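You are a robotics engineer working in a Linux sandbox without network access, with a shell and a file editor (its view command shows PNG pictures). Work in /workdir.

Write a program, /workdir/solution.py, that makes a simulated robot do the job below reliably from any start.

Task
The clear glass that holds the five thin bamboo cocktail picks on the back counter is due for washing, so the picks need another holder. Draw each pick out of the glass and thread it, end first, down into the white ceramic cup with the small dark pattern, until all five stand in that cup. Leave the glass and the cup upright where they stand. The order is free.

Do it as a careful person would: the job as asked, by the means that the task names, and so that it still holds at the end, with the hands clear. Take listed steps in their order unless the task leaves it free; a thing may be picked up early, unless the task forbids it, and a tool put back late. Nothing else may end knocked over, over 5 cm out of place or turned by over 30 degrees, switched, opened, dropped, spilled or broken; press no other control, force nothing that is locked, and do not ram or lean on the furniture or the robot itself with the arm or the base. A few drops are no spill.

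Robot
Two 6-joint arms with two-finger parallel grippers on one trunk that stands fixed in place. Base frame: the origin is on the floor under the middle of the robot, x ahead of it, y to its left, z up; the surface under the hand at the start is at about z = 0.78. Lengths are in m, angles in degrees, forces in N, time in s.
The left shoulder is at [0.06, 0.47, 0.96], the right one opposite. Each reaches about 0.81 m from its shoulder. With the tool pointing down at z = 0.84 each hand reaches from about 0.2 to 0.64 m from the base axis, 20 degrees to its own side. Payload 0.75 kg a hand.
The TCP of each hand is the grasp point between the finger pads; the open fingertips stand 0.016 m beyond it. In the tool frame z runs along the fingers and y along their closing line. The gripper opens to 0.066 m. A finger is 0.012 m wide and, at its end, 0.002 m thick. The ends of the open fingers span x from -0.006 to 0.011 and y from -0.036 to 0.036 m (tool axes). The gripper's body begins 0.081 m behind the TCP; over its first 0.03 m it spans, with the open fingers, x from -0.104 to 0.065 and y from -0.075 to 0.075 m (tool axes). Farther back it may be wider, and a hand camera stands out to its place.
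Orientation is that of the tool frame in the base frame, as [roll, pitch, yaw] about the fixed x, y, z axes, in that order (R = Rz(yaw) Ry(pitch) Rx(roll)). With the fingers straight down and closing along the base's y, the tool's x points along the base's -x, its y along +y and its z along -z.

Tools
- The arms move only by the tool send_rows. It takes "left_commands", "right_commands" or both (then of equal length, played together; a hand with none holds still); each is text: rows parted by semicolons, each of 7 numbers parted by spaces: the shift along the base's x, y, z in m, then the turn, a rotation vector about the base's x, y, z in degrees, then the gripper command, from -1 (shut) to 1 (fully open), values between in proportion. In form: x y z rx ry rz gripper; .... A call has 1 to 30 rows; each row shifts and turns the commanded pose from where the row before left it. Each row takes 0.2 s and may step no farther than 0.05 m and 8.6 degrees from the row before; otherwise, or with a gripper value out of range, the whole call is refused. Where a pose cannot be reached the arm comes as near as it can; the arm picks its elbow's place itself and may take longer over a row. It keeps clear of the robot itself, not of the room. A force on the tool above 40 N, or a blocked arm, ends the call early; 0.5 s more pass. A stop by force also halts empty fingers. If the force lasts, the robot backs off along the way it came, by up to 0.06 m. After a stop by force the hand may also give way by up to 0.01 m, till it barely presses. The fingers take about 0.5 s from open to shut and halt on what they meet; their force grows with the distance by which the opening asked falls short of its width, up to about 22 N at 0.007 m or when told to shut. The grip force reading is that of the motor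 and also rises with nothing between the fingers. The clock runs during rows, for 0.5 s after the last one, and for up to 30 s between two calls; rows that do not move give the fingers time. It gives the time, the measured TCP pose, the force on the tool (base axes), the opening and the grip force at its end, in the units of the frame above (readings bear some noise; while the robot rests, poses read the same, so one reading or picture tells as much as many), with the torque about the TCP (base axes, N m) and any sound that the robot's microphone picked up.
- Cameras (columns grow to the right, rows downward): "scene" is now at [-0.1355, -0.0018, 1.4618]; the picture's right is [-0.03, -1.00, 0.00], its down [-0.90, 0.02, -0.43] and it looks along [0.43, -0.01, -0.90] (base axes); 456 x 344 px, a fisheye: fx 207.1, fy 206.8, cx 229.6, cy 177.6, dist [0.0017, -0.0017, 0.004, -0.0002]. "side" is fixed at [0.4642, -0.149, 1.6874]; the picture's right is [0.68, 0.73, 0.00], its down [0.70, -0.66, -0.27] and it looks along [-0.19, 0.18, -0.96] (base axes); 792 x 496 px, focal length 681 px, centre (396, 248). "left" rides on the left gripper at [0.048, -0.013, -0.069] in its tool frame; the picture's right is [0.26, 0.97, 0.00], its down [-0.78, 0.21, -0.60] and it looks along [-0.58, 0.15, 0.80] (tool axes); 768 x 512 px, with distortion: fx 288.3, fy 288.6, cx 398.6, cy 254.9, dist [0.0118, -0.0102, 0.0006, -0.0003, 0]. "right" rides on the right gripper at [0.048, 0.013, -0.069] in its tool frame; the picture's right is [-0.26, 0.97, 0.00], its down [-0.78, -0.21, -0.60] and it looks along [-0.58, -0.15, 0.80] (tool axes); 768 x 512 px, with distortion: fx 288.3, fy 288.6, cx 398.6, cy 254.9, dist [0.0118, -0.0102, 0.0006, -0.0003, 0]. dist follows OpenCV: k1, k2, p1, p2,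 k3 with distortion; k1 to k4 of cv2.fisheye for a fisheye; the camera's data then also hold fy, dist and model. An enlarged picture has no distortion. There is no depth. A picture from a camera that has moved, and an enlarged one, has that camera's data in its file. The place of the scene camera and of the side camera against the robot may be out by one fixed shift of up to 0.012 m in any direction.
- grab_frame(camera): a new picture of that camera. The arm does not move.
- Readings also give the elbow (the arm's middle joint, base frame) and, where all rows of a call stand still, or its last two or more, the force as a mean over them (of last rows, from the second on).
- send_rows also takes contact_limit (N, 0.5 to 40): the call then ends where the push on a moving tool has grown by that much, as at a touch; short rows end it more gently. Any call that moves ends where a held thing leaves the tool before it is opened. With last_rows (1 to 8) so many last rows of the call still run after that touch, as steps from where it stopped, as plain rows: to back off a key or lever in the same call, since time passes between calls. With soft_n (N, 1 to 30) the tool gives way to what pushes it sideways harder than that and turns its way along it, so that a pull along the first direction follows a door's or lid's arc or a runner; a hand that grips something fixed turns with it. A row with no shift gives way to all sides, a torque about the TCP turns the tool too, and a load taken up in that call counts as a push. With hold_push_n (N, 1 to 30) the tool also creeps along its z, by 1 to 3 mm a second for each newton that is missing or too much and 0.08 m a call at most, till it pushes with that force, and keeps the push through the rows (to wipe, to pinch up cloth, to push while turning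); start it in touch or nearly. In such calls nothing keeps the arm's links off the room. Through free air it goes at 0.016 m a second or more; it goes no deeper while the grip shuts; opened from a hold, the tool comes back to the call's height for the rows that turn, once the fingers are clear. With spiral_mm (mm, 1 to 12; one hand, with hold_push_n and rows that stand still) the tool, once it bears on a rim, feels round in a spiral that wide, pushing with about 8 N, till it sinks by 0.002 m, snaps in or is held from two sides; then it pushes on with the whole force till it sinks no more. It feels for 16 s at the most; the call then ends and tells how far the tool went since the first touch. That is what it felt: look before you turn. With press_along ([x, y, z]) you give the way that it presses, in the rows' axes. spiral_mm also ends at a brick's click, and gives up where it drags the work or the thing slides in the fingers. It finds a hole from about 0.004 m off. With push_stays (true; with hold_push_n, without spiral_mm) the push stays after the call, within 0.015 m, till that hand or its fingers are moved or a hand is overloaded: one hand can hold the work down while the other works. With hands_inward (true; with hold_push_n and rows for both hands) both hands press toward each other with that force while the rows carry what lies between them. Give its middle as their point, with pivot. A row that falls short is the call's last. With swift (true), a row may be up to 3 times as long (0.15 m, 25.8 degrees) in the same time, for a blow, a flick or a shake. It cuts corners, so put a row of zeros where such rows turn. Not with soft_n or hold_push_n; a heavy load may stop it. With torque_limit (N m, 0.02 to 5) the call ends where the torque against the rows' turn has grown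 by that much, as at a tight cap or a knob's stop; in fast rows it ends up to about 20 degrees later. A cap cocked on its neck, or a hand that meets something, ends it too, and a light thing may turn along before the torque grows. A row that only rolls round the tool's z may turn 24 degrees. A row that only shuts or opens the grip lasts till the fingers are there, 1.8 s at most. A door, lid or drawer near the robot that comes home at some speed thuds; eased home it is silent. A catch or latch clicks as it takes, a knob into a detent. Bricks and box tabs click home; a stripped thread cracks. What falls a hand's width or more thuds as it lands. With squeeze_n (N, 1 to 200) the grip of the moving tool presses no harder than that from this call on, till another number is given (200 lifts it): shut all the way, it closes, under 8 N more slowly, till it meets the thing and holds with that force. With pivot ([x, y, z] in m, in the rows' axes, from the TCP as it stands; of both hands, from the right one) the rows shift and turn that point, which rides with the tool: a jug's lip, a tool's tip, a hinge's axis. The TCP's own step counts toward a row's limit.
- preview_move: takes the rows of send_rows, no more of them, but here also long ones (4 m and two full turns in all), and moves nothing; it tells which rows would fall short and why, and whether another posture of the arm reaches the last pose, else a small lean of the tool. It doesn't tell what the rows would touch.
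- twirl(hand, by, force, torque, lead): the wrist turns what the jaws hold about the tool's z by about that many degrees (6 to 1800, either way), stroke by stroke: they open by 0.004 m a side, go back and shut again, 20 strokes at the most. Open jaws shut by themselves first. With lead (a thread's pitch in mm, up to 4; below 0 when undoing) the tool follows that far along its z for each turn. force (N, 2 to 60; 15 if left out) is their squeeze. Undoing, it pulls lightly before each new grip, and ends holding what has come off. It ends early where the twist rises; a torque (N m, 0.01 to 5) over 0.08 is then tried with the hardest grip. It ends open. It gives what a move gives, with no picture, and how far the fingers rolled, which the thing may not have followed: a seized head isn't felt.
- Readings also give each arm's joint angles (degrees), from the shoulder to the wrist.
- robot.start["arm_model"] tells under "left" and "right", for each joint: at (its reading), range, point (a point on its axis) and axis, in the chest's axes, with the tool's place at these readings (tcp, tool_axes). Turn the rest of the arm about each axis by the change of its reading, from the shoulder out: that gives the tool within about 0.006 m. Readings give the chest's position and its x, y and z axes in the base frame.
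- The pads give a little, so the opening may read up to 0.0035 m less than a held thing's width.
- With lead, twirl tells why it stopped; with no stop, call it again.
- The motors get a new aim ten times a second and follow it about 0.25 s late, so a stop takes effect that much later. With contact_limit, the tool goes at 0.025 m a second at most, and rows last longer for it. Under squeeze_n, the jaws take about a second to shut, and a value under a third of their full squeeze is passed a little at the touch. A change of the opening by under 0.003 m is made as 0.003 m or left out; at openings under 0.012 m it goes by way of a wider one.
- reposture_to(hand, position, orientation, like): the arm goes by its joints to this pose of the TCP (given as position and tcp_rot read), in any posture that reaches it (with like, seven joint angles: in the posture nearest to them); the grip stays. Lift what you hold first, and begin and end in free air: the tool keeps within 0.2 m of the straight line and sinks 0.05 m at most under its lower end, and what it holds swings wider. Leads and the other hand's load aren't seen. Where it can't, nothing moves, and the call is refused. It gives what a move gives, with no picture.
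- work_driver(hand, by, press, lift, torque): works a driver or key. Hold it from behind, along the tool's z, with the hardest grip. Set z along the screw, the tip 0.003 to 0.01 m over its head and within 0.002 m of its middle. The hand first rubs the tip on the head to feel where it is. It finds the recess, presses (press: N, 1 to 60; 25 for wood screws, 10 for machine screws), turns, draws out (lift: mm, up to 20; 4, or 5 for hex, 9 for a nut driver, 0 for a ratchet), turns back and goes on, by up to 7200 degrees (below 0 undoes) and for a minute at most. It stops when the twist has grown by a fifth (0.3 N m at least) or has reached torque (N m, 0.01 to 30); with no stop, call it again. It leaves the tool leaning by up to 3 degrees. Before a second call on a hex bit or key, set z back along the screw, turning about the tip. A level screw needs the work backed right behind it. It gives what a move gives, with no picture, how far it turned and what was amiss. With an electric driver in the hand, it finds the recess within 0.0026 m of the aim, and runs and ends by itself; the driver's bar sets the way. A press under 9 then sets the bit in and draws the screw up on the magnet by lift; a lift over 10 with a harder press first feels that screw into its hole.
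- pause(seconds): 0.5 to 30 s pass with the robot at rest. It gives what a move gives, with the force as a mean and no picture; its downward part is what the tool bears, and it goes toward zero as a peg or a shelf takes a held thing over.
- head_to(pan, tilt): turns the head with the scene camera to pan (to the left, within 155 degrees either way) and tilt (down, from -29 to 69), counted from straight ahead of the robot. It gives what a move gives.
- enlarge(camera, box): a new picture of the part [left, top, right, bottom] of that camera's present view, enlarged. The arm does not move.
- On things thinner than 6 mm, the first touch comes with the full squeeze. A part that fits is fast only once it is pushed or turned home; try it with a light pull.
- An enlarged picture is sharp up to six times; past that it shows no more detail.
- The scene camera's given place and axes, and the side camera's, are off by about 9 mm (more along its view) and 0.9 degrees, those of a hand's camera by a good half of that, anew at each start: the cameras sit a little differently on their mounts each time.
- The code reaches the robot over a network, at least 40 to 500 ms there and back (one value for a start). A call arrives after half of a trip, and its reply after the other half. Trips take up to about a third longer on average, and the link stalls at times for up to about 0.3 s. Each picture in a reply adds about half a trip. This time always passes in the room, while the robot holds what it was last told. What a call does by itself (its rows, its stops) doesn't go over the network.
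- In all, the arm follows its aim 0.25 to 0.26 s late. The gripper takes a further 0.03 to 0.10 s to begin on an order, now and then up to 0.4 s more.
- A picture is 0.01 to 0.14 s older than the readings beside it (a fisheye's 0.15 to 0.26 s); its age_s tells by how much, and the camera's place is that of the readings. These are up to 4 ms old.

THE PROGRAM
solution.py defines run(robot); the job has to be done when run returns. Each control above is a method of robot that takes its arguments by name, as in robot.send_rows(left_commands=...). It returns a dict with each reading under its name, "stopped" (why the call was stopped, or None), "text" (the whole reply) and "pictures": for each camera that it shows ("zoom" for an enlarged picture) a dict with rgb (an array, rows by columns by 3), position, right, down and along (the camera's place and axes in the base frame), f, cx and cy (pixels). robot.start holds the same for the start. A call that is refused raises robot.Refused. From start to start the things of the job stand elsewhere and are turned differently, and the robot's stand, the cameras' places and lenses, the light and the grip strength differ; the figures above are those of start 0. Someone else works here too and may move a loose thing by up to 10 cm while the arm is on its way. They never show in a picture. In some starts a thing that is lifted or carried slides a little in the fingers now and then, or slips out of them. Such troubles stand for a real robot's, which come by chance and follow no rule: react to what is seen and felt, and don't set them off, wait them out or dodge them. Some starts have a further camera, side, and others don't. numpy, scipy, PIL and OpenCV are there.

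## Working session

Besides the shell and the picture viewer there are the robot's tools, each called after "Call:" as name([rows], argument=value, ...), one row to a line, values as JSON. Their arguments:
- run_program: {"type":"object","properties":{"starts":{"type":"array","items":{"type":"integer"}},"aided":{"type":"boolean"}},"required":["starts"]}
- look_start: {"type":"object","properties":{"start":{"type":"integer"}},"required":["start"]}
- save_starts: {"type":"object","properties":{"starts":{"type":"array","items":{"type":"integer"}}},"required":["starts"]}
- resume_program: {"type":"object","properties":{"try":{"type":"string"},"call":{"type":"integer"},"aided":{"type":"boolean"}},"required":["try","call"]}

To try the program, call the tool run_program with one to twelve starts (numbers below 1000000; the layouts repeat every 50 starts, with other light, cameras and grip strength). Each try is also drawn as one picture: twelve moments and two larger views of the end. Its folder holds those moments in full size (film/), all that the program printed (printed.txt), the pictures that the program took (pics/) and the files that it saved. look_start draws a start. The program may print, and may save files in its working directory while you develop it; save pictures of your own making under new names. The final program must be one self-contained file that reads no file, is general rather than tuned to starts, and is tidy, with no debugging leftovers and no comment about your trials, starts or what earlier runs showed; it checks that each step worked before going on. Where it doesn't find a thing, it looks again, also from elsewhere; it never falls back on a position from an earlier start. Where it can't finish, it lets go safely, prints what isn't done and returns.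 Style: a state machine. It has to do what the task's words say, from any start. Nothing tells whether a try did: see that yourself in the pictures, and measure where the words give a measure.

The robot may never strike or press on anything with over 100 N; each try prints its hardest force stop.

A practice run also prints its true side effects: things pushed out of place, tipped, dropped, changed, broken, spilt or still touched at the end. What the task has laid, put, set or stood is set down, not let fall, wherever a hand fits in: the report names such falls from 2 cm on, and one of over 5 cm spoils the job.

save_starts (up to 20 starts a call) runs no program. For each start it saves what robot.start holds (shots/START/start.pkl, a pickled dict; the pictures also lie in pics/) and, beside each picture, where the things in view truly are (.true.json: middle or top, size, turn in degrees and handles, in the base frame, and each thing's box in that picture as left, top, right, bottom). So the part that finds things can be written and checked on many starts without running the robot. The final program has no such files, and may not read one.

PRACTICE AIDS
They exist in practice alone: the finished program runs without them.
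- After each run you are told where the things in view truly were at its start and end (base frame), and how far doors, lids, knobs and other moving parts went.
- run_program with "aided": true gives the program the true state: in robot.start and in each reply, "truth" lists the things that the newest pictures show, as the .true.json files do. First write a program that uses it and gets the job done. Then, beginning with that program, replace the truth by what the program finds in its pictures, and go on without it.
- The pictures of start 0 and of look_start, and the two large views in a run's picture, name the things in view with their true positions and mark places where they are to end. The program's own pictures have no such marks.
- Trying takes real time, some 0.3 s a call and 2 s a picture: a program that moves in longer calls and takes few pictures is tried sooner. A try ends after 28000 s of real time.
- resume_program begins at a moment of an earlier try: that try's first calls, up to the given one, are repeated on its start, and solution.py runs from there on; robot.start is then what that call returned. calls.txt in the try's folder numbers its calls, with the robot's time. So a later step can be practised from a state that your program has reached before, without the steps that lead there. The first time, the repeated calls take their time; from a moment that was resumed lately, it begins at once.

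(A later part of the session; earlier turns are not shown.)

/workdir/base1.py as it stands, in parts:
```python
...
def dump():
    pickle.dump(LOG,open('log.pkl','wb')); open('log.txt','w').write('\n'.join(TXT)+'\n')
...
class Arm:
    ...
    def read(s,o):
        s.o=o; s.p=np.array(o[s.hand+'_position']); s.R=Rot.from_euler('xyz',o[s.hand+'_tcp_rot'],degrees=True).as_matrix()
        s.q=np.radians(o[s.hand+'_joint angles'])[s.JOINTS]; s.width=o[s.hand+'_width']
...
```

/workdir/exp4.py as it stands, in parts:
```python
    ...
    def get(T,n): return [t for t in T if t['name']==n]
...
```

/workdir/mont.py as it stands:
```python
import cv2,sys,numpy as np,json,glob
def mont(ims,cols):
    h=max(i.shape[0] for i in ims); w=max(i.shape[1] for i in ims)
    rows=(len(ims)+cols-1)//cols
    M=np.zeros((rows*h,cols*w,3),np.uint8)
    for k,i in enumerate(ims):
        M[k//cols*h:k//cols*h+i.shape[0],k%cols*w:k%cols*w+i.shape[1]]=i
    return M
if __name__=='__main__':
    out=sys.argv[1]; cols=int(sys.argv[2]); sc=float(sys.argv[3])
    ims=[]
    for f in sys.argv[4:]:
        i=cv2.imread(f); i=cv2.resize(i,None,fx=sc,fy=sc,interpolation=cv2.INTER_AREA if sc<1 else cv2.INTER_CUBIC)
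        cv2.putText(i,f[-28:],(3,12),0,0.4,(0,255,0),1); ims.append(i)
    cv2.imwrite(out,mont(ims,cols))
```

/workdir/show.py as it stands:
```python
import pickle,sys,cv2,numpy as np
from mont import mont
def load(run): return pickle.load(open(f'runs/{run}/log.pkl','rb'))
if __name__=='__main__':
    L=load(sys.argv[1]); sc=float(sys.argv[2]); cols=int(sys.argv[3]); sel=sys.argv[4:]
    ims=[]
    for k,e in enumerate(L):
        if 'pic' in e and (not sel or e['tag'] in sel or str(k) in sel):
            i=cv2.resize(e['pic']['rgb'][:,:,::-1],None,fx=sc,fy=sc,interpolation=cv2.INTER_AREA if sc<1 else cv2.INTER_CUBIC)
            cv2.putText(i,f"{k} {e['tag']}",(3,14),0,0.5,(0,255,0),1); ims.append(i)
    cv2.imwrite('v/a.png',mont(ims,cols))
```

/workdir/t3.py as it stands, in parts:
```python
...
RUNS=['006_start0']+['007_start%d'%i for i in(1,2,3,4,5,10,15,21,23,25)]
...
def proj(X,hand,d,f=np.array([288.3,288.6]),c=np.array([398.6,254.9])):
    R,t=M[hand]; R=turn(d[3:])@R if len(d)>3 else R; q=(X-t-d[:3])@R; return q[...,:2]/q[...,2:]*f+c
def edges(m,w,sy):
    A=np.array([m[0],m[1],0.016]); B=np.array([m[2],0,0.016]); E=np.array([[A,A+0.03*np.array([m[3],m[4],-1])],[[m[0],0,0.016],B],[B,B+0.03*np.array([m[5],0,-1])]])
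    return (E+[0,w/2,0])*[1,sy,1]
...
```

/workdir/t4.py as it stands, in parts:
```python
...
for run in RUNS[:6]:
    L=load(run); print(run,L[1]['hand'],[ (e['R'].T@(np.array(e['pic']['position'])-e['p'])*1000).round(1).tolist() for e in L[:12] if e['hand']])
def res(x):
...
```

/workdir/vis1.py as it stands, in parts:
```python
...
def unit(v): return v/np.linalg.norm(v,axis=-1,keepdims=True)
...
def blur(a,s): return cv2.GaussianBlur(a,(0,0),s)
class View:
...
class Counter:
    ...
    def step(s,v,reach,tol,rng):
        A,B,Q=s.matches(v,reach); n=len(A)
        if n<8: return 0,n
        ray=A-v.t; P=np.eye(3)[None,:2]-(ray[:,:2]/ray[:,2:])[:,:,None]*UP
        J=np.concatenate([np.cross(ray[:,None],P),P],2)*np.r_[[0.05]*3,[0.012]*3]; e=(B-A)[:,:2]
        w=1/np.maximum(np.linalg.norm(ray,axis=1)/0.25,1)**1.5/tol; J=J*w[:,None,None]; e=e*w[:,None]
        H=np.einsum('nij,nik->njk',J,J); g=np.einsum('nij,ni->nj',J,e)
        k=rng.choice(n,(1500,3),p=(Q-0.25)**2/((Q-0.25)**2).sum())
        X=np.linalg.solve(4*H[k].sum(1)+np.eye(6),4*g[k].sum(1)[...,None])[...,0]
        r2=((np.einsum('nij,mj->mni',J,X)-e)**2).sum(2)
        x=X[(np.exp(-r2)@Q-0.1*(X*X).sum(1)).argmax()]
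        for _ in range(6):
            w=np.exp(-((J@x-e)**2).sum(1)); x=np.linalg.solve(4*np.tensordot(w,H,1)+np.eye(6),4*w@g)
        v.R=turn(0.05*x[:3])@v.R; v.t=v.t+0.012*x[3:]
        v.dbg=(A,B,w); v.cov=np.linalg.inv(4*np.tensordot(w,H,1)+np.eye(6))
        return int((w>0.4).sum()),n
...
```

```bash
cd /workdir && cat > t5.py <<'EOF'
from t3 import *
from scipy.optimize import minimize
D={}
for run in RUNS:
    L=load(run); D[run]=[]
    for e in L:
        if e['hand'] and e['tag'] in('survey','final','pre','out'):
            v=View(e['pic']); g=np.log(v.lum+8); D[run].append((e['hand'],e['w'],blur(g,1.0),e['tag']))
def score(m,d,items,off=1.5,clip=0.4):
    tot=0;n=0
    for h,w,g,tag in items:
        for sy in(-1,1):
            E=proj(edges(m,w,sy),h,d)
            for k,(a,b) in enumerate(E):
                if w<0.05 and k>0 and sy==(1 if h=='right' else -1): continue
                t=np.linspace(0.03,0.97,10 if k==1 else 24)[:,None]; P=a+t*(b-a); u=unit(b-a); nn=np.array([u[1],-u[0]])*(sy if k==0 else -sy)
                s=map_coordinates(g,(P+off*nn).T[::-1],order=1)-map_coordinates(g,(P-off*nn).T[::-1],order=1)
                tot+=np.tanh(s/clip).sum(); n+=len(s)
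    return tot/n
m=np.array([0.0102,0.0002,0.0008,0.191,0.4768,-0.1021])
from scipy.optimize import differential_evolution as de
ds={}
for run in RUNS:
    it=[i for i in D[run] if i[3] in('survey',)]
    r=de(lambda d:-score(m,d,it,3),[(-.013,.013)]*3,seed=0,popsize=20,maxiter=40,polish=False); ds[run]=np.r_[r.x,0,0,0]; print(run,it[0][0],r.x,r.fun,flush=True)
sub={r:D[r][:3]+D[r][3:-1:3]+D[r][-1:] for r in RUNS}
for rep in range(3):
    for run in RUNS:
        sc=np.array([.002]*3+[.01]*3)
        r=minimize(lambda x:-score(m,ds[run]+x*sc,sub[run],2)+0.004*(((ds[run]+x*sc)[3:]/0.01)**2).sum(),np.zeros(6),method='Powell',options=dict(maxfev=250,xtol=0.02,direc=np.eye(6)*0.2)); ds[run]+=r.x*sc
    sc=np.array([.001]*3+[.03]*3)
    r=minimize(lambda x:-np.mean([score(m+x*sc,ds[run],sub[run],2) for run in RUNS]),np.zeros(6),method='Powell',options=dict(maxfev=150,xtol=0.02,direc=np.eye(6)*0.3)); m=m+r.x*sc; print(m,r.fun,flush=True)
for run in RUNS: print(run,D[run][0][0],(ds[run]*1000).round(1),round(score(m,ds[run],sub[run],2),2))
pickle.dump((m,ds),open('fing.pkl','wb'))
ims=[]
for run in RUNS[:6]:
    for h,w,g,tag in (D[run][0],D[run][3]):
        im=cv2.cvtColor(np.clip((g-2.5)*90,0,255).astype(np.uint8),cv2.COLOR_GRAY2BGR)
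        for sy in(-1,1):
            for a,b in proj(edges(m,w,sy),h,ds[run]):
                for t in np.linspace(0,1,12): p=(a+t*(b-a)).round().astype(int); im[p[1]:p[1]+2,p[0]:p[0]+2]=(0,0,255)
        ims.append(im[130:380,170:640])
cv2.imwrite('v/a.png',mont(ims,3))
EOF
time python3 t5.py
```

```text
006_start0 right [ 0.0038  0.0012 -0.001 ] -0.8681687712669373
007_start1 right [ 0.0015  0.0006 -0.004 ] -0.8548862934112549
007_start2 left [-0.0018  0.0005 -0.0045] -0.66264808177948
007_start3 left [ 0.0041  0.0003 -0.002 ] -0.7048338055610657
007_start4 left [-0.0008  0.0055  0.0069] -0.6592351794242859
007_start5 right [ 0.0116  0.     -0.0087] -0.8817933201789856
007_start10 right [-0.0007 -0.0024 -0.0013] -0.8546311855316162
007_start15 right [ 0.0079 -0.0011 -0.0044] -0.8835038542747498
007_start21 right [ 0.0015 -0.0022  0.0007] -0.821064293384552
007_start23 left [-0.0066  0.0039  0.0018] -0.7115092873573303
007_start25 left [ 0.0018 -0.0068 -0.0069] -0.7428664565086365
[ 0.0103  0.0008  0.0003  0.1887  0.4506 -0.1333] -0.823962
[ 0.0101  0.0013  0.0004  0.2062  0.4258 -0.1512] -0.8335632
[ 0.0101  0.0012  0.0003  0.2081  0.4201 -0.1482] -0.83478755
006_start0 right [ 3.   1.8 -1.2 -3.8  4.2  7.5] 0.9
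007_start1 right [ 1.1  1.3 -4.1 -3.1 -1.1  9. ] 0.89
007_start2 left [-2.2  0.8 -3.   1.1 -2.9  2.4] 0.77
007_start3 left [ 3.7 -0.4 -1.1 -6.4  0.7  0.5] 0.81
007_start4 left [-1.5  5.1  7.6  1.   4.5 -5.2] 0.77
007_start5 right [11.3  0.5 -7.3  3.2 -2.8 -0.8] 0.87
007_start10 right [-1.  -1.6 -0.5  1.9 -2.9  7.1] 0.88
007_start15 right [ 7.3 -0.4 -4.2  0.3  1.9  4.3] 0.87
007_start21 right [ 1.2 -1.5  0.6 -5.1  1.7 11.7] 0.85
007_start23 left [-6.9  3.8  2.5 -0.1  1.6 -1.1] 0.8
007_start25 left [ 1.1 -6.5 -6.3  5.1  2.7  1.8] 0.77
real	0m31.355s
user	0m29.801s
sys	0m0.947s
```

View /workdir/v/a.png

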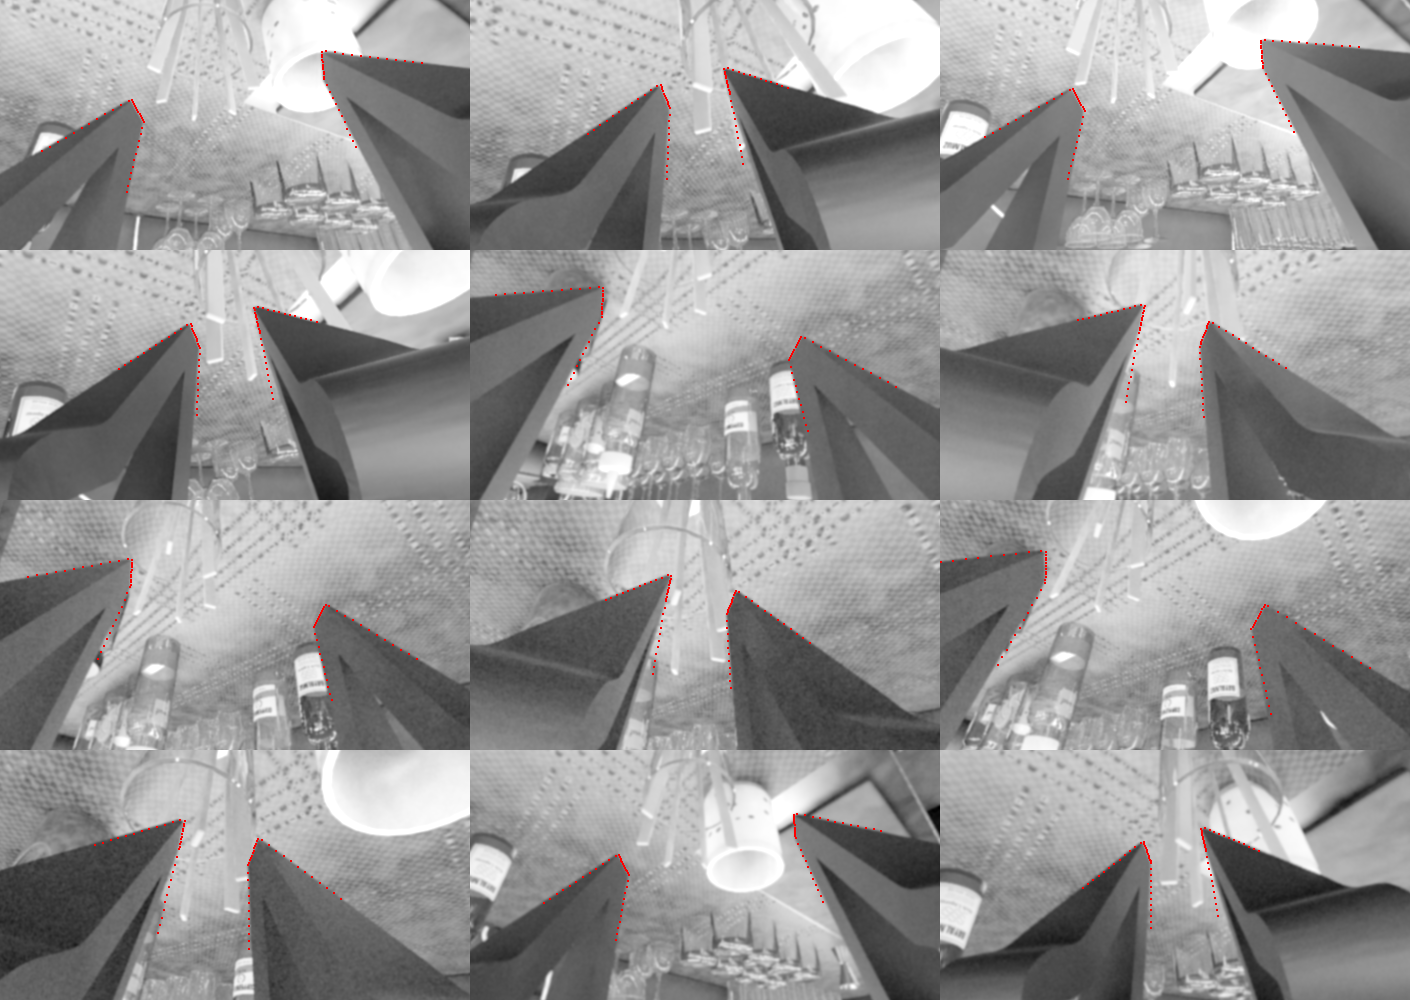

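```bash
cd /workdir && cat > t2.py <<'EOF'
import sys,glob
from vis1 import *
from show import load
from mont import mont
ims=[]
for run in ['007_start1','007_start3','007_start5','007_start10','007_start15','007_start25']:
    L=load(run); hs=[e for e in L if e['tag']=='head']; outs=[e for e in L if e['tag']=='out']
    for e,box in ((hs[4],(40,120,340,400)),(outs[min(2,len(outs)-1)],(240,0,540,280))):
        v=View(e['pic']); x0,y0,x1,y1=box
        ims.append(v.rgb[y0:y1,x0:x1,::-1]); w=np.clip(v.wood/0.4*255,0,255).astype(np.uint8); ims.append(cv2.applyColorMap(w,cv2.COLORMAP_JET)[y0:y1,x0:x1])
cv2.imwrite('v/a.png',mont(ims,4))
EOF
python3 t2.py
```

```text
(no output)
```

View /workdir/v/a.png

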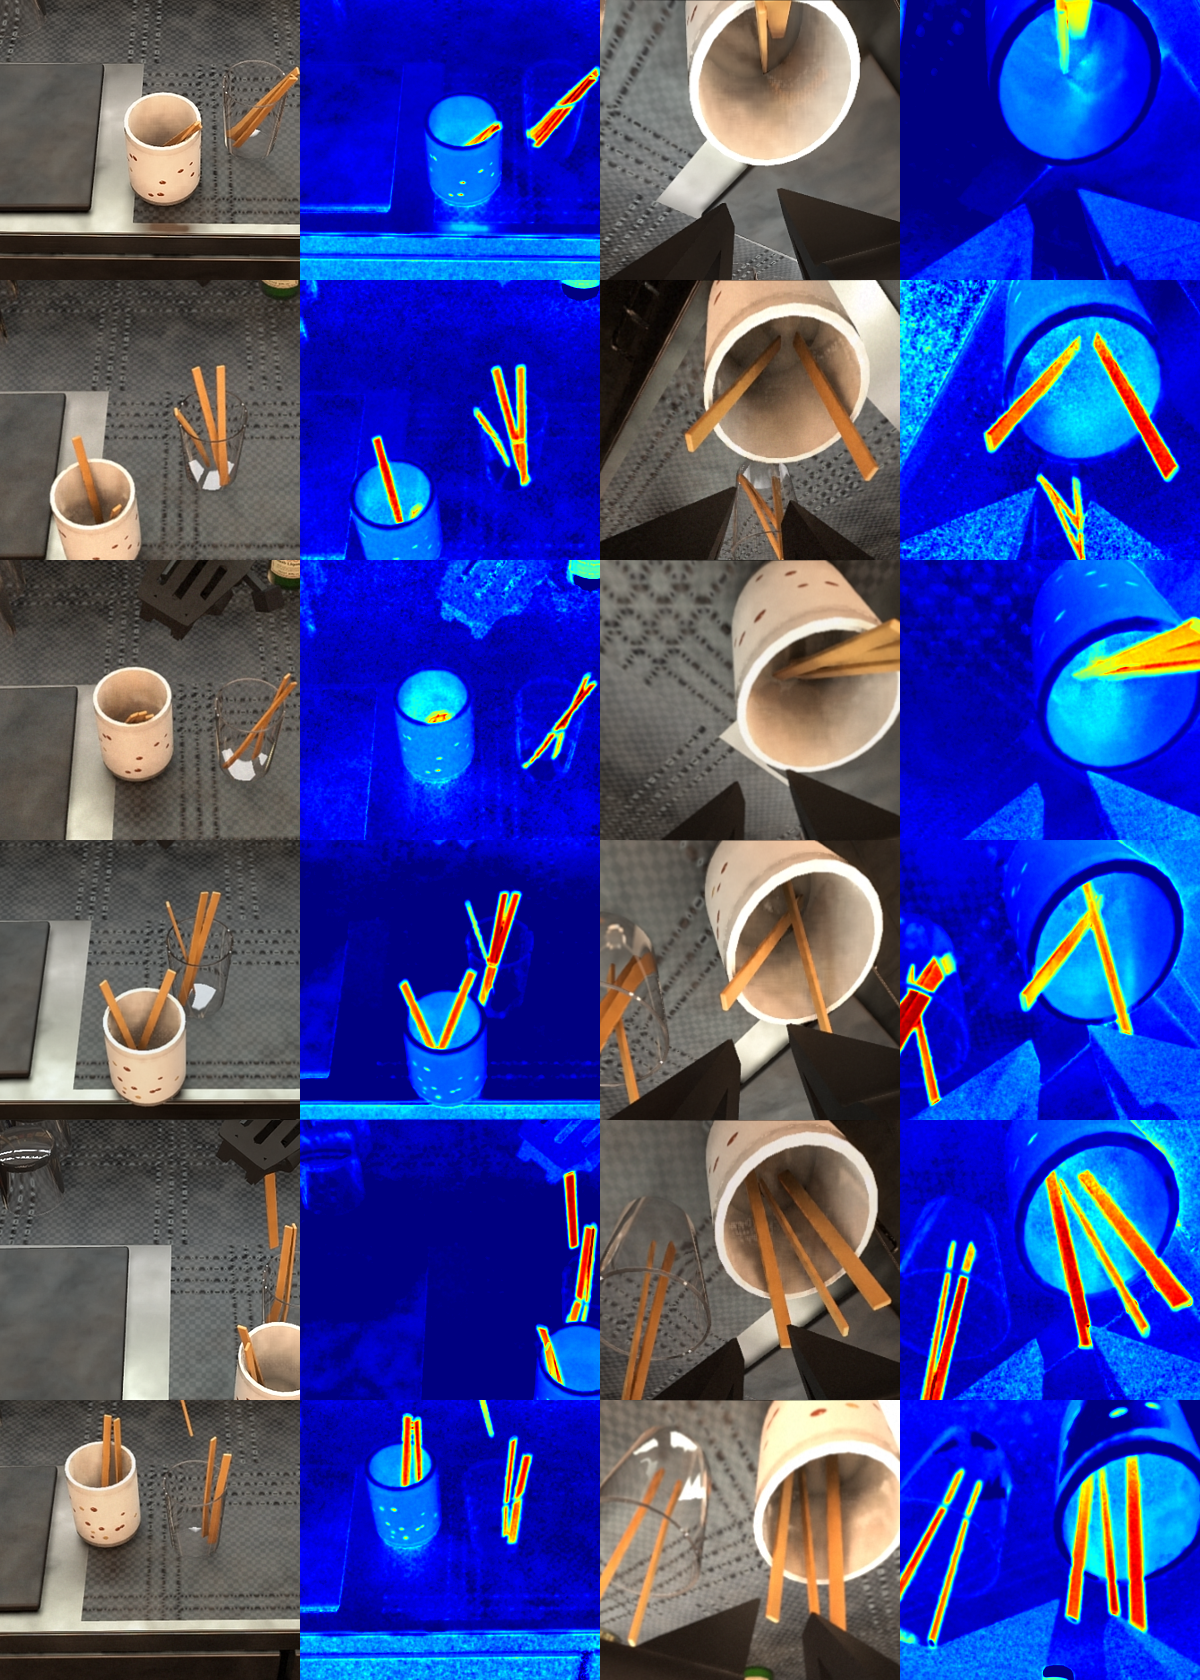

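```bash
mkdir -p /workdir/src && cd /workdir && cat > src/a_head.py <<'EOF'
"""Moves five bamboo picks from a clear glass into a white cup.

Every hand picture is first located against the counter's pattern as the head
camera sees it, because the joint readings alone are some degrees off. The picks
are then found as thin wooden bars that agree with all pictures at once.
"""
import cv2
import numpy as np
from scipy.optimize import least_squares
from scipy.spatial.transform import Rotation

UP = np.array([0.0, 0.0, 1.0])
PICKS = 5
COUNTER_Z = 0.78
FLOOR_Z = 0.788                 # inner bottom of the glass and of the cup
RIM_Z = 0.885                   # rim of both
CUP_RADIUS = 0.041
LENGTH, WIDTH, THICKNESS = 0.14, 0.007, 0.003
FINGER_END = 0.016              # along the tool's z
PAD = np.array([0.004, 0.0, 0.004])     # middle of the pads in the tool frame


# ---------------------------------------------------------------- geometry

def norm(v):
    return np.linalg.norm(v, axis=-1)


def unit(v):
    return v / (norm(v)[..., None] + 1e-12)


def flat(v):
    return v * np.array([1.0, 1.0, 0.0])


def turn(vector):
    return Rotation.from_rotvec(vector).as_matrix()


def turn_of(matrix):
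    return Rotation.from_matrix(matrix).as_rotvec()


def circle(centre, radius, count=36):
    a = np.linspace(0, 2 * np.pi, count, endpoint=False)
    return centre + radius * np.column_stack([np.cos(a), np.sin(a), 0 * a])


def lattice(*axes):
    """All combinations of the values along the axes, as an array of points."""
    return np.stack(np.meshgrid(*axes, indexing="ij"), -1)


class Pick:
    """A flat bar: its lower end, its direction and the direction of its width."""

    def __init__(self, foot, axis, wide=(1.0, 0.3, 0.1)):
        self.foot, self.axis = foot, unit(axis)
        self.thin = unit(np.cross(self.axis, wide))
        self.wide = np.cross(self.thin, self.axis)
        self.top = foot + LENGTH * self.axis

    def points(self, count=29):
        return np.linspace(self.foot, self.top, count)

    def corners(self):
        steps = lattice([0, LENGTH], [-WIDTH / 2, WIDTH / 2], [-THICKNESS / 2, THICKNESS / 2])
        return self.foot + steps.reshape(-1, 3) @ [self.axis, self.wide, self.thin]

    def moved(self, axes, shift):
        return Pick(axes @ self.foot + shift, axes @ self.axis, axes @ self.wide)

    def varied(self, x):
        """The pick with its foot shifted, its top shifted across it, and rolled."""
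        axis = self.top + x[3] * self.wide + x[4] * self.thin - self.foot - x[:3]
        return Pick(self.foot + x[:3], axis, np.cos(x[5]) * self.wide + np.sin(x[5]) * self.thin)


EOF
cat > src/b_vision.py <<'EOF'
# ---------------------------------------------------------------- pictures

def blur(image, sigma):
    return cv2.GaussianBlur(image, (0, 0), sigma)


def grow(mask, pixels):
    kernel = cv2.getStructuringElement(cv2.MORPH_ELLIPSE, (2 * pixels + 1, 2 * pixels + 1))
    return cv2.dilate(mask.astype(np.uint8), kernel) > 0


class View:
    """A picture without distortion, with its camera's place and axes."""

    def __init__(self, picture):
        self.focal = np.array([picture["f"], picture.get("fy", picture["f"])])
        self.centre = np.array([picture["cx"], picture["cy"]])
        self.place = np.array(picture["position"], float)
        self.axes = turn(turn_of(np.column_stack([picture[k] for k in ("right", "down", "along")])))
        rgb = picture["rgb"]
        if "dist" in picture:
            lens = np.vstack([np.column_stack([np.diag(self.focal), self.centre]), UP])
            rgb = cv2.undistort(rgb, lens, np.array(picture["dist"], float))
        rgb = rgb.astype(np.float32)
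        r, g, b = cv2.split(blur(rgb, 0.7))
        orange = np.minimum((g - b) / (g + b + 20), 3 * (r - g) / (r + g + 20))
        self.wood = orange - 0.185 - 0.4 * np.median(orange)
        self.light = np.log(rgb.mean(2) + 8)
        self.white = np.log(b + 8)
        self.hidden = np.zeros(self.wood.shape, bool)

    def project(self, points):
        local = (points - self.place) @ self.axes
        return local[..., :2] / np.maximum(local[..., 2:], 1e-3) * self.focal + self.centre

    def rays(self, pixels):
        local = np.column_stack([(pixels - self.centre) / self.focal, np.ones(len(pixels))])
        return unit(local @ self.axes.T)

    def sample(self, image, points):
        """The image's values at a two-dimensional array of points; 0 outside it."""
        pixels = self.project(points).astype(np.float32)
        return cv2.remap(image.astype(np.float32), pixels, None, cv2.INTER_LINEAR)

    def cover(self, points):
        """The mask of the pixels inside the points' outline."""
        pixels = np.clip(self.project(points), -4000, 4000).round().astype(np.int32)
        mask = np.zeros(self.wood.shape, np.uint8)
        return cv2.fillConvexPoly(mask, cv2.convexHull(pixels), 1) > 0


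class Counter:
    """The counter's pattern seen from above; it tells where a hand camera truly is."""

    CELL, PATCH = 0.00125, 16
    GRID = lattice(np.arange(0.15, 0.8, CELL), np.arange(-0.36, 0.34, CELL), [COUNTER_Z])[:, :, 0]

    def __init__(self, head_view):
        self.pattern, self.seen = self.from_above(head_view)

    def from_above(self, view):
        light = view.sample(view.light, self.GRID)
        fine = blur(light, 0.8) - blur(light, 4)
        fine /= np.sqrt(blur(fine * fine, 4)) + 0.02
        ray = self.GRID - view.place
        sharp = norm(ray) ** 2 / -ray[..., 2] / view.focal[0] < 0.0035
        seen = sharp & (view.sample(~view.hidden, self.GRID) > 0.9)
        return fine * seen, seen

    def matches(self, view, reach):
        """Places of patches in the view, their offsets in the pattern, and their likeness."""
        pattern, seen = self.from_above(view)
        h, r = self.PATCH, int(reach / self.CELL)
        whole = ~grow(~(seen & self.seen), h - 2)
        padded = np.pad(self.pattern, r)
        found = []
        for i, j in 12 * np.argwhere(whole[:-2 * h:12, :-2 * h:12] & whole[h:-h:12, h:-h:12]):
            patch = pattern[i:i + 2 * h + 1, j:j + 2 * h + 1]
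            area = padded[i:i + 2 * (h + r) + 1, j:j + 2 * (h + r) + 1]
            likeness = cv2.matchTemplate(area, patch, cv2.TM_CCORR_NORMED)
            _, best, _, (b, a) = cv2.minMaxLoc(likeness)
            if best > 0.3 and 0 < a < 2 * r and 0 < b < 2 * r:
                before, after = likeness[[a - 1, a], [b, b - 1]], likeness[[a + 1, a], [b, b + 1]]
                peak = [a, b] + (after - before) / (2 * (2 * best - after - before) + 1e-9)
                found.append([*self.GRID[i + h, j + h], *(peak - r) * self.CELL, best])
        found = np.reshape(found, (-1, 6))
        return found[:, :3], found[:, 3:5], found[:, 5]

    def shift(self, view, reach, tolerance, spread):
        """Moves the view's camera as most patches ask for; gives the weight of those that agree."""
        places, offsets, likeness = self.matches(view, reach)
        if len(places) < 20:
            return 0.0
        ray = places - view.place
        slide = np.eye(3)[:2] - (ray[:, :2] / ray[:, 2:])[:, :, None] * UP
        weight = np.maximum(norm(ray) / 0.25, 1)[:, None] ** -1.5 / tolerance
        scale = spread * np.repeat([0.05, 0.012], 3)
        slope = np.concatenate([np.cross(ray[:, None], slide), slide], 2) * scale * weight[..., None]
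        wanted = offsets * weight
        squares = 4 * np.einsum("nij,nik->njk", slope, slope)
        pulls = 4 * np.einsum("nij,ni->nj", slope, wanted)
        odds = (likeness - 0.25) ** 2
        trios = np.random.default_rng(0).choice(len(ray), (800, 3), p=odds / odds.sum())
        guesses = np.linalg.solve(squares[trios].sum(1) + np.eye(6), pulls[trios].sum(1)[..., None])[..., 0]
        agreement = np.exp(-norm(np.einsum("nij,mj->mni", slope, guesses) - wanted) ** 2)
        x = guesses[np.argmax(agreement @ likeness - 0.5 * norm(guesses) ** 2)]
        for _ in range(6):
            agreement = np.exp(-norm(slope @ x - wanted) ** 2)
            x = np.linalg.solve(np.tensordot(agreement, squares, 1) + np.eye(6), agreement @ pulls)
        view.axes, view.place = turn((x * scale)[:3]) @ view.axes, view.place + (x * scale)[3:]
        return agreement.sum() * agreement.mean()

    def locate(self, view, reach):
        """Corrects the view's camera; gives how well the pattern then fits."""
        self.shift(view, reach, 0.0035, reach / 0.05)
        self.shift(view, 0.012, 0.002, 0.4)
        return self.shift(view, 0.005, 0.001, 0.4)


def finger_edges(width, side):
    """Outer edge, end and inner edge of a finger in the tool frame, each as two points."""
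    front, back = np.array([0.0095, 0.0012, FINGER_END]), np.array([-0.0003, 0.0, FINGER_END])
    edges = [[front + [0.0062, 0.0126, -0.03], front], [front * [1, 0, 1], back], [back, back + [-0.0045, 0, -0.03]]]
    return (np.array(edges) + [0, width / 2, 0]) * [1, side, 1]


def find_mount(views, width, place, axes):
    """The camera's place in the tool frame at which the dark fingers' outlines fit the pictures."""
    view = View.__new__(View)
    view.focal, view.centre, view.place, view.axes = views[0].focal, views[0].centre, place, axes
    light = blur(np.mean([v.light for v in views], 0), 1.0)
    points, outward = [], []
    for side in (-1, 1):
        for (a, b), count in zip(finger_edges(width, side), (24, 12, 20)):
            along = unit(view.project(b) - view.project(a))
            points += list(np.linspace(a, b, count))
            outward += [side * np.array([-along[1], along[0]])] * count
    best = np.zeros(3)
    for step, count in ((0.001, 15), (0.0003, 5)):
        span = step * np.arange(-count, count + 1)
        shifts = best + lattice(span, span, span).reshape(-1, 3)
        pixels = view.project(np.array(points) - shifts[:, None])
        outside, inside = (cv2.remap(light, (pixels + gap * np.array(outward)).astype(np.float32), None, cv2.INTER_LINEAR)
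                           for gap in (2, -2))
        fit = np.tanh((outside - inside) / 0.4).mean(1)
        best = shifts[fit.argmax()]
    return place + best, fit.max()


# ---------------------------------------------------------------- the cup and the picks

AREA_X, AREA_Y, AREA_CELL = (0.14, 0.68), (-0.28, 0.28), 0.00125
AREA = lattice(np.arange(*AREA_X, AREA_CELL), np.arange(*AREA_Y, AREA_CELL), [0.0])[:, :, 0]


def find_cup(view):
    """The middle of the cup's rim, a thin white ring over a bright body, or None."""
    span = AREA_CELL * np.arange(-40, 41)
    radius = norm(lattice(span, span))

    def mean_over(height, inner, outer):
        ring = ((radius >= inner) & (radius < outer)).astype(np.float32)
        return cv2.filter2D(view.sample(view.white, AREA + height * UP), -1, ring / ring.sum())

    rim = mean_over(RIM_Z, 0.0365, 0.0405)
    ring = np.minimum(rim - mean_over(RIM_Z, 0.029, 0.034), rim - mean_over(RIM_Z, 0.043, 0.048))
    score = ring + 0.5 * (mean_over(RIM_Z - 0.06, 0, 0.03) - np.median(view.white))
    i, j = np.unravel_index(score.argmax(), score.shape)
    return (AREA[i, j] + RIM_Z * UP), score[i, j], ring[i, j]


def votes(view, cup):
    """Per pixel 1 for wood, -2 for none, and 0 where fingers, cup or glare may hide it."""
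    body = np.vstack([circle(cup, CUP_RADIUS), circle(flat(cup) + COUNTER_Z * UP, CUP_RADIUS)])
    glare = grow(view.white > np.median(view.white) + 0.8, 1)
    doubt = view.hidden | view.cover(body) | glare
    return np.where(grow(view.wood > 0, 2), 1.0, np.where(doubt, 0.0, -2.0)).astype(np.float32)


def outline(view):
    """Rays through the edge of everything wooden in the view."""
    pixels = []
    for wood, order in ((view.wood, [1, 0]), (view.wood.T, [0, 1])):
        i, j = np.nonzero(wood[:, :-1] * wood[:, 1:] < 0)
        pixels.append(np.column_stack([i, j + wood[i, j] / (wood[i, j] - wood[i, j + 1])])[:, order])
    pixels = np.vstack(pixels)
    column, row = pixels.round().astype(int).T
    return view.rays(pixels[~view.hidden[row, column]])


def beside(pick, view, rays):
    """How far outside the pick's long sides the rays pass, in pixels, and where along it."""
    to_foot = pick.foot - view.place
    normal = unit(np.cross(pick.axis, to_foot))
    square = np.cross(normal, pick.axis)
    depth = np.clip(to_foot @ square / (rays @ square + 1e-12), 1e-3, 10)
    half = WIDTH / 2 * abs(normal @ pick.wide) + THICKNESS / 2 * abs(normal @ pick.thin)
    gap = (np.abs(rays @ normal) - half / depth) * view.focal[0] - 0.2
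    return gap, depth * (rays @ pick.axis) - to_foot @ pick.axis


def fit_pick(pick, others, views, edges, foot_spread=(0.02, 0.02, 0.0001)):
    """The pick laid onto the wooden edges near it that no other pick accounts for."""
    spread = np.array([*foot_spread, 0.02, 0.02, 10.0])
    for reach in (2.0, 1.0):
        near = []
        for view, rays in zip(views, edges):
            gap, along = beside(pick, view, rays)
            pixel = norm(pick.top - view.place) / view.focal[0]
            keep = (gap < reach * (1 + 0.001 / pixel)) & (along > 0.005) & (along < LENGTH - 0.004)
            rays, gap = rays[keep], gap[keep]
            for other in others:
                other_gap, along = beside(other, view, rays)
                keep = (other_gap > np.minimum(np.abs(gap), 1.5)) | (np.abs(along - LENGTH / 2) > LENGTH / 2)
                rays, gap = rays[keep], gap[keep]
            near.append(rays[::1 + len(rays) // 150])

        def misfit(x):
            varied = pick.varied(x * spread)
            return np.concatenate([x] + [beside(varied, v, rays)[0] for v, rays in zip(views, near)])

        rolls = (0, 0.1, 0.2) if reach > 1 else (0,)
        fits = [least_squares(misfit, np.r_[np.zeros(5), roll], loss="cauchy", f_scale=0.5 * reach, max_nfev=10)
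                for roll in rolls]
        pick = pick.varied(min(fits, key=lambda fit: fit.cost).x * spread)
    return pick


def standing_lines(views, ballots):
    """Feet and directions of lines from a vessel's bottom to above its rim that look wooden."""
    heights = np.linspace(FLOOR_Z + 0.02, RIM_Z + 0.012, 10)
    volume = np.array([sum(v.sample(b, AREA + z * UP) for v, b in zip(views, ballots)) for z in heights])
    tops = 2 * np.argwhere(volume[-1, ::2, ::2] >= 1.5)
    tops = tops[np.argsort(-volume[-1][tuple(tops.T)])[:400]]
    span = np.arange(-70, 71, 2)
    steps = lattice(span, span).reshape(-1, 2)
    steps = steps[norm(steps) <= 70]
    share = (heights[-1] - heights) / (heights[-1] - FLOOR_Z)
    paths = np.round(steps[:, None] * share[:, None]).astype(int) + 70
    volume = np.pad(volume, ((0, 0), (70, 70), (70, 70)), constant_values=-9)
    feet, axes = [], []
    for i, j in tops:
        score = volume[np.arange(len(heights)), i + paths[..., 0], j + paths[..., 1]].mean(1)
        for k in np.argsort(-score)[:25]:
            foot = AREA[i, j] + [*(AREA_CELL * steps[k]), FLOOR_Z]
            feet.append(foot)
            axes.append(AREA[i, j] + heights[-1] * UP - foot)
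    return np.reshape(feet, (-1, 3)), unit(np.reshape(axes, (-1, 3)))


def find_picks(views, cup):
    """The standing picks: lines are taken one by one for as long as they explain more wood."""
    ballots = [votes(view, cup) for view in views]
    edges = [outline(view) for view in views]
    feet, axes = standing_lines(views, ballots)
    if not len(feet):
        return []
    lines = feet[:, None] + axes[:, None] * np.linspace(0.02, LENGTH - 0.004, 24)[:, None]
    against = sum(np.minimum(v.sample(b, lines), 0) for v, b in zip(views, ballots)).mean(1)

    def new_wood(points, known):
        share = []
        for view in views:
            wood = view.wood > 0
            for pick in known:
                wood &= ~grow(view.cover(pick.corners()), 2)
            share.append(view.sample(wood, points).mean(1))
        return np.sum(share, 0)

    picks = []
    for _ in range(PICKS + 2):
        gain = new_wood(lines, picks) + against
        best = gain.argmax()
        if gain[best] < 0.3:
            break
        picks.append(fit_pick(Pick(feet[best], axes[best]), picks, views, edges))
        against[best] = -9
    for k in range(len(picks)):
        picks[k] = fit_pick(picks[k], picks[:k] + picks[k + 1:], views, edges)
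    while picks:
        own = [new_wood(p.points()[None, 4:], [q for q in picks if q is not p])[0] for p in picks]
        if min(own) > 0.3 and len(picks) <= PICKS:
            break
        picks.pop(int(np.argmin(own)))
    return picks


EOF
cat > t6.py <<'EOF'
import sys,time,pickle
exec(open('src/a_head.py').read()+open('src/b_vision.py').read())
from show import load
from mont import mont
np.set_printoptions(precision=1,suppress=True,linewidth=170)
RUNS=['006_start0']+['007_start%d'%i for i in(1,2,3,4,5,10,15,21,23,25)]
def draw(v,pic,picks,cup=None,box=170):
    K=np.vstack([np.column_stack([np.diag(v.focal),v.centre]),UP])
    im=(cv2.undistort(pic['rgb'],K,np.array(pic['dist'],float)) if 'dist' in pic else pic['rgb'])[:,:,::-1].copy()
    im[v.hidden]//=2
    im=cv2.resize(im,None,fx=2,fy=2,interpolation=cv2.INTER_CUBIC)
    for p,c in zip(picks,[(0,255,0),(255,100,0),(255,0,255),(255,255,0),(0,0,255),(255,255,255),(0,255,255)]):
        q=np.clip(v.project(p.corners())*2+0.5,-4000,4000); cv2.polylines(im,[cv2.convexHull((q*16).astype(np.int32))],True,c,1,cv2.LINE_AA,4)
    if cup is not None: cv2.polylines(im,[(np.clip(v.project(circle(cup,0.0385))*2+0.5,-4000,4000)*16).astype(np.int32)],True,(0,0,255),1,cv2.LINE_AA,4)
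    c=(v.project(np.mean([p.foot+0.08*p.axis for p in picks],0) if picks else cup)*2).astype(int); x=np.clip(c[0]-box,0,im.shape[1]-2*box); y=np.clip(c[1]-box-40,0,im.shape[0]-2*box-80)
    return im[y:y+2*box+80,x:x+2*box]
def hide(v,R,t,w):
    T=View.__new__(View); T.__dict__.update(v.__dict__); T.place,T.axes=t,R
    for side in(-1,1):
        E=finger_edges(w,side); far=[E[0,1]+2.2*(E[0,0]-E[0,1]),E[2,0]+2.2*(E[2,1]-E[2,0])]
        v.hidden|=grow(T.cover(np.vstack([E.reshape(-1,3),far,far[0]+[0,side*0.1,0]])),4)
if __name__=='__main__':
  ims=[]
  for run in RUNS:
    L=load(run); t0=time.time(); H=View(L[0]['pic']); C=Counter(H); cup,sc,ring=find_cup(H)
    vs=[View(e['pic']) for e in L[1:4]]; e=L[1]; Rm=e['R'].T@vs[0].axes; tm=e['R'].T@(vs[0].place-e['p']); tm2,fit=find_mount(vs,e['w'],tm,Rm)
    for v in vs: hide(v,Rm,tm2,e['w'])
    q=[C.locate(v,0.05) for v in vs]; t1=time.time()
    P=find_picks([H]+vs,cup); t2=time.time()
    T=np.array([t['centre'] for t in L[0]['truth'] if t['name']=='bamboo pick']); tc=np.array([t['centre'] for t in L[0]['truth'] if t['name']=='patterned cup'])[0]
    E=np.array([(p.foot+0.07*p.axis) for p in P]); off=E.mean(0)-T.mean(0); res=[E[k]-off-T[norm(T-(E[k]-off)).argmin()] for k in range(len(E))]
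    print(run,'mount',tm2*1000,'%.2f'%fit,'q',np.array(q),'cup %.2f %.2f'%(sc,ring),(cup-tc)[:2]*1000,'off',off[:2]*1000,'n',len(P),'maxres %.1f'%(1000*norm(np.array(res)).max()),'%.1f %.1f s'%(t1-t0,t2-t1))
    print('     tilt',np.array([np.degrees(np.arccos(p.axis[2])) for p in P]),'roll',np.array([np.degrees(np.arccos(abs(unit(flat(p.wide))@unit(flat(p.axis))))) for p in P]),'mean axis',np.degrees(np.mean([p.axis for p in P],0)[:2]))
    if run[-2:] in('t1','t4','21'): ims+=[draw(v,e['pic'],P,cup) for v,e in zip([H]+vs,L)]
  cv2.imwrite('v/a.png',mont(ims,4))
EOF
python3 t6.py
```

```text
006_start0 mount [ 51.8  13.4 -70.6] 0.89 q [199.7 233.1 124.8] cup 0.91 0.54 [1.8 2.5] off [2.2 1.9] n 5 maxres 4.5 1.4 1.2 s
     tilt [6.8 6.6 6.7 6.  8.6] roll [ 8.6  5.8 40.5 35.6 45. ] mean axis [2.8 0.3]
007_start1 mount [ 49.6  12.8 -73.6] 0.90 q [269.  324.1 186.5] cup 0.89 0.47 [ 6.5 -9.8] off [  6.3 -12.2] n 5 maxres 2.2 1.6 1.3 s
     tilt [5.7 8.  6.3 6.1 7.8] roll [22.3 10.3  9.6 13.7 11.8] mean axis [ 1.7 -0.1]
007_start2 mount [ 47.2 -12.6 -70.6] 0.70 q [432.4 367.  227.4] cup 0.82 0.46 [ 4.3 13.2] off [ 5.5 10.8] n 5 maxres 6.2 1.6 1.4 s
     tilt [9.  7.9 6.  5.6 8.4] roll [ 3.5  5.1 49.3  5.9  5.9] mean axis [ 2.6 -0.6]
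007_start3 mount [ 53.2 -13.2 -68.4] 0.77 q [377.6 328.8 209.2] cup 0.88 0.58 [ 14.3 -16.5] off [ 17.8 -19. ] n 5 maxres 1.8 1.6 1.1 s
     tilt [6.1 5.2 6.3 6.6 8.7] roll [24.   0.9 13.4 30.6  2.8] mean axis [0.6 1.3]
007_start4 mount [ 48.3  -7.8 -59.8] 0.73 q [364.4 311.  118.3] cup 0.93 0.51 [-16.   3.] off [-14.2   4.4] n 5 maxres 6.8 1.6 1.2 s
     tilt [7.6 6.7 5.2 6.3 4.3] roll [ 7.2 14.2 85.6 50.6 71.9] mean axis [1.4 0.2]
007_start5 mount [ 59.4  12.  -77.1] 0.90 q [321.8 347.  253.8] cup 0.85 0.51 [-0.7 12.7] off [ 0.5 10.6] n 5 maxres 2.6 1.6 1.4 s
     tilt [4.4 5.8 7.3 6.5 6.6] roll [29.  22.9 14.6  9.9 12.2] mean axis [2.3 0.7]
007_start10 mount [ 47.2   9.5 -70. ] 0.91 q [306.3 344.8 203.4] cup 0.90 0.55 [18.   5.7] off [24.   6.7] n 5 maxres 5.9 1.6 1.1 s
     tilt [6.1 6.1 6.8 6.9 5.2] roll [13.8 12.7 37.9 51.  29.7] mean axis [1.2 0.6]
007_start15 mount [ 55.9  11.1 -73.7] 0.91 q [249.1 312.5 158.8] cup 0.77 0.51 [-3.5 -2.3] off [-3.2 -3. ] n 5 maxres 2.4 1.6 1.3 s
     tilt [6.9 8.2 6.8 7.1 4.4] roll [ 0.3 15.1  2.5 12.6  4.3] mean axis [2.9 1. ]
007_start21 mount [ 49.5  10.1 -69. ] 0.85 q [175.4 223.8 130.7] cup 0.90 0.41 [  9.5 -10.3] off [ 11.  -10.8] n 5 maxres 4.4 1.5 1.3 s
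     tilt [7.2 7.3 8.5 5.  6.6] roll [ 6.2 13.4 75.  30.4 75.1] mean axis [ 2.  -0.5]
007_start23 mount [ 42.8  -9.4 -64.8] 0.81 q [268.3 272.  121.9] cup 0.90 0.41 [13.8 -4.3] off [14.5 -8.5] n 5 maxres 5.6 1.6 1.2 s
     tilt [6.  7.9 5.9 5.8 7. ] roll [22.5 74.7 22.4 22.7  2. ] mean axis [1.3 0.7]
007_start25 mount [ 51.  -20.4 -74. ] 0.75 q [297.9 306.8 144.6] cup 0.82 0.34 [7.8 2. ] off [10.2  1.9] n 5 maxres 1.7 1.6 1.3 s
     tilt [6.6 5.9 6.4 5.9 6.6] roll [14.1  7.4 18.7  1.6 30.7] mean axis [1.8 0.7]
```

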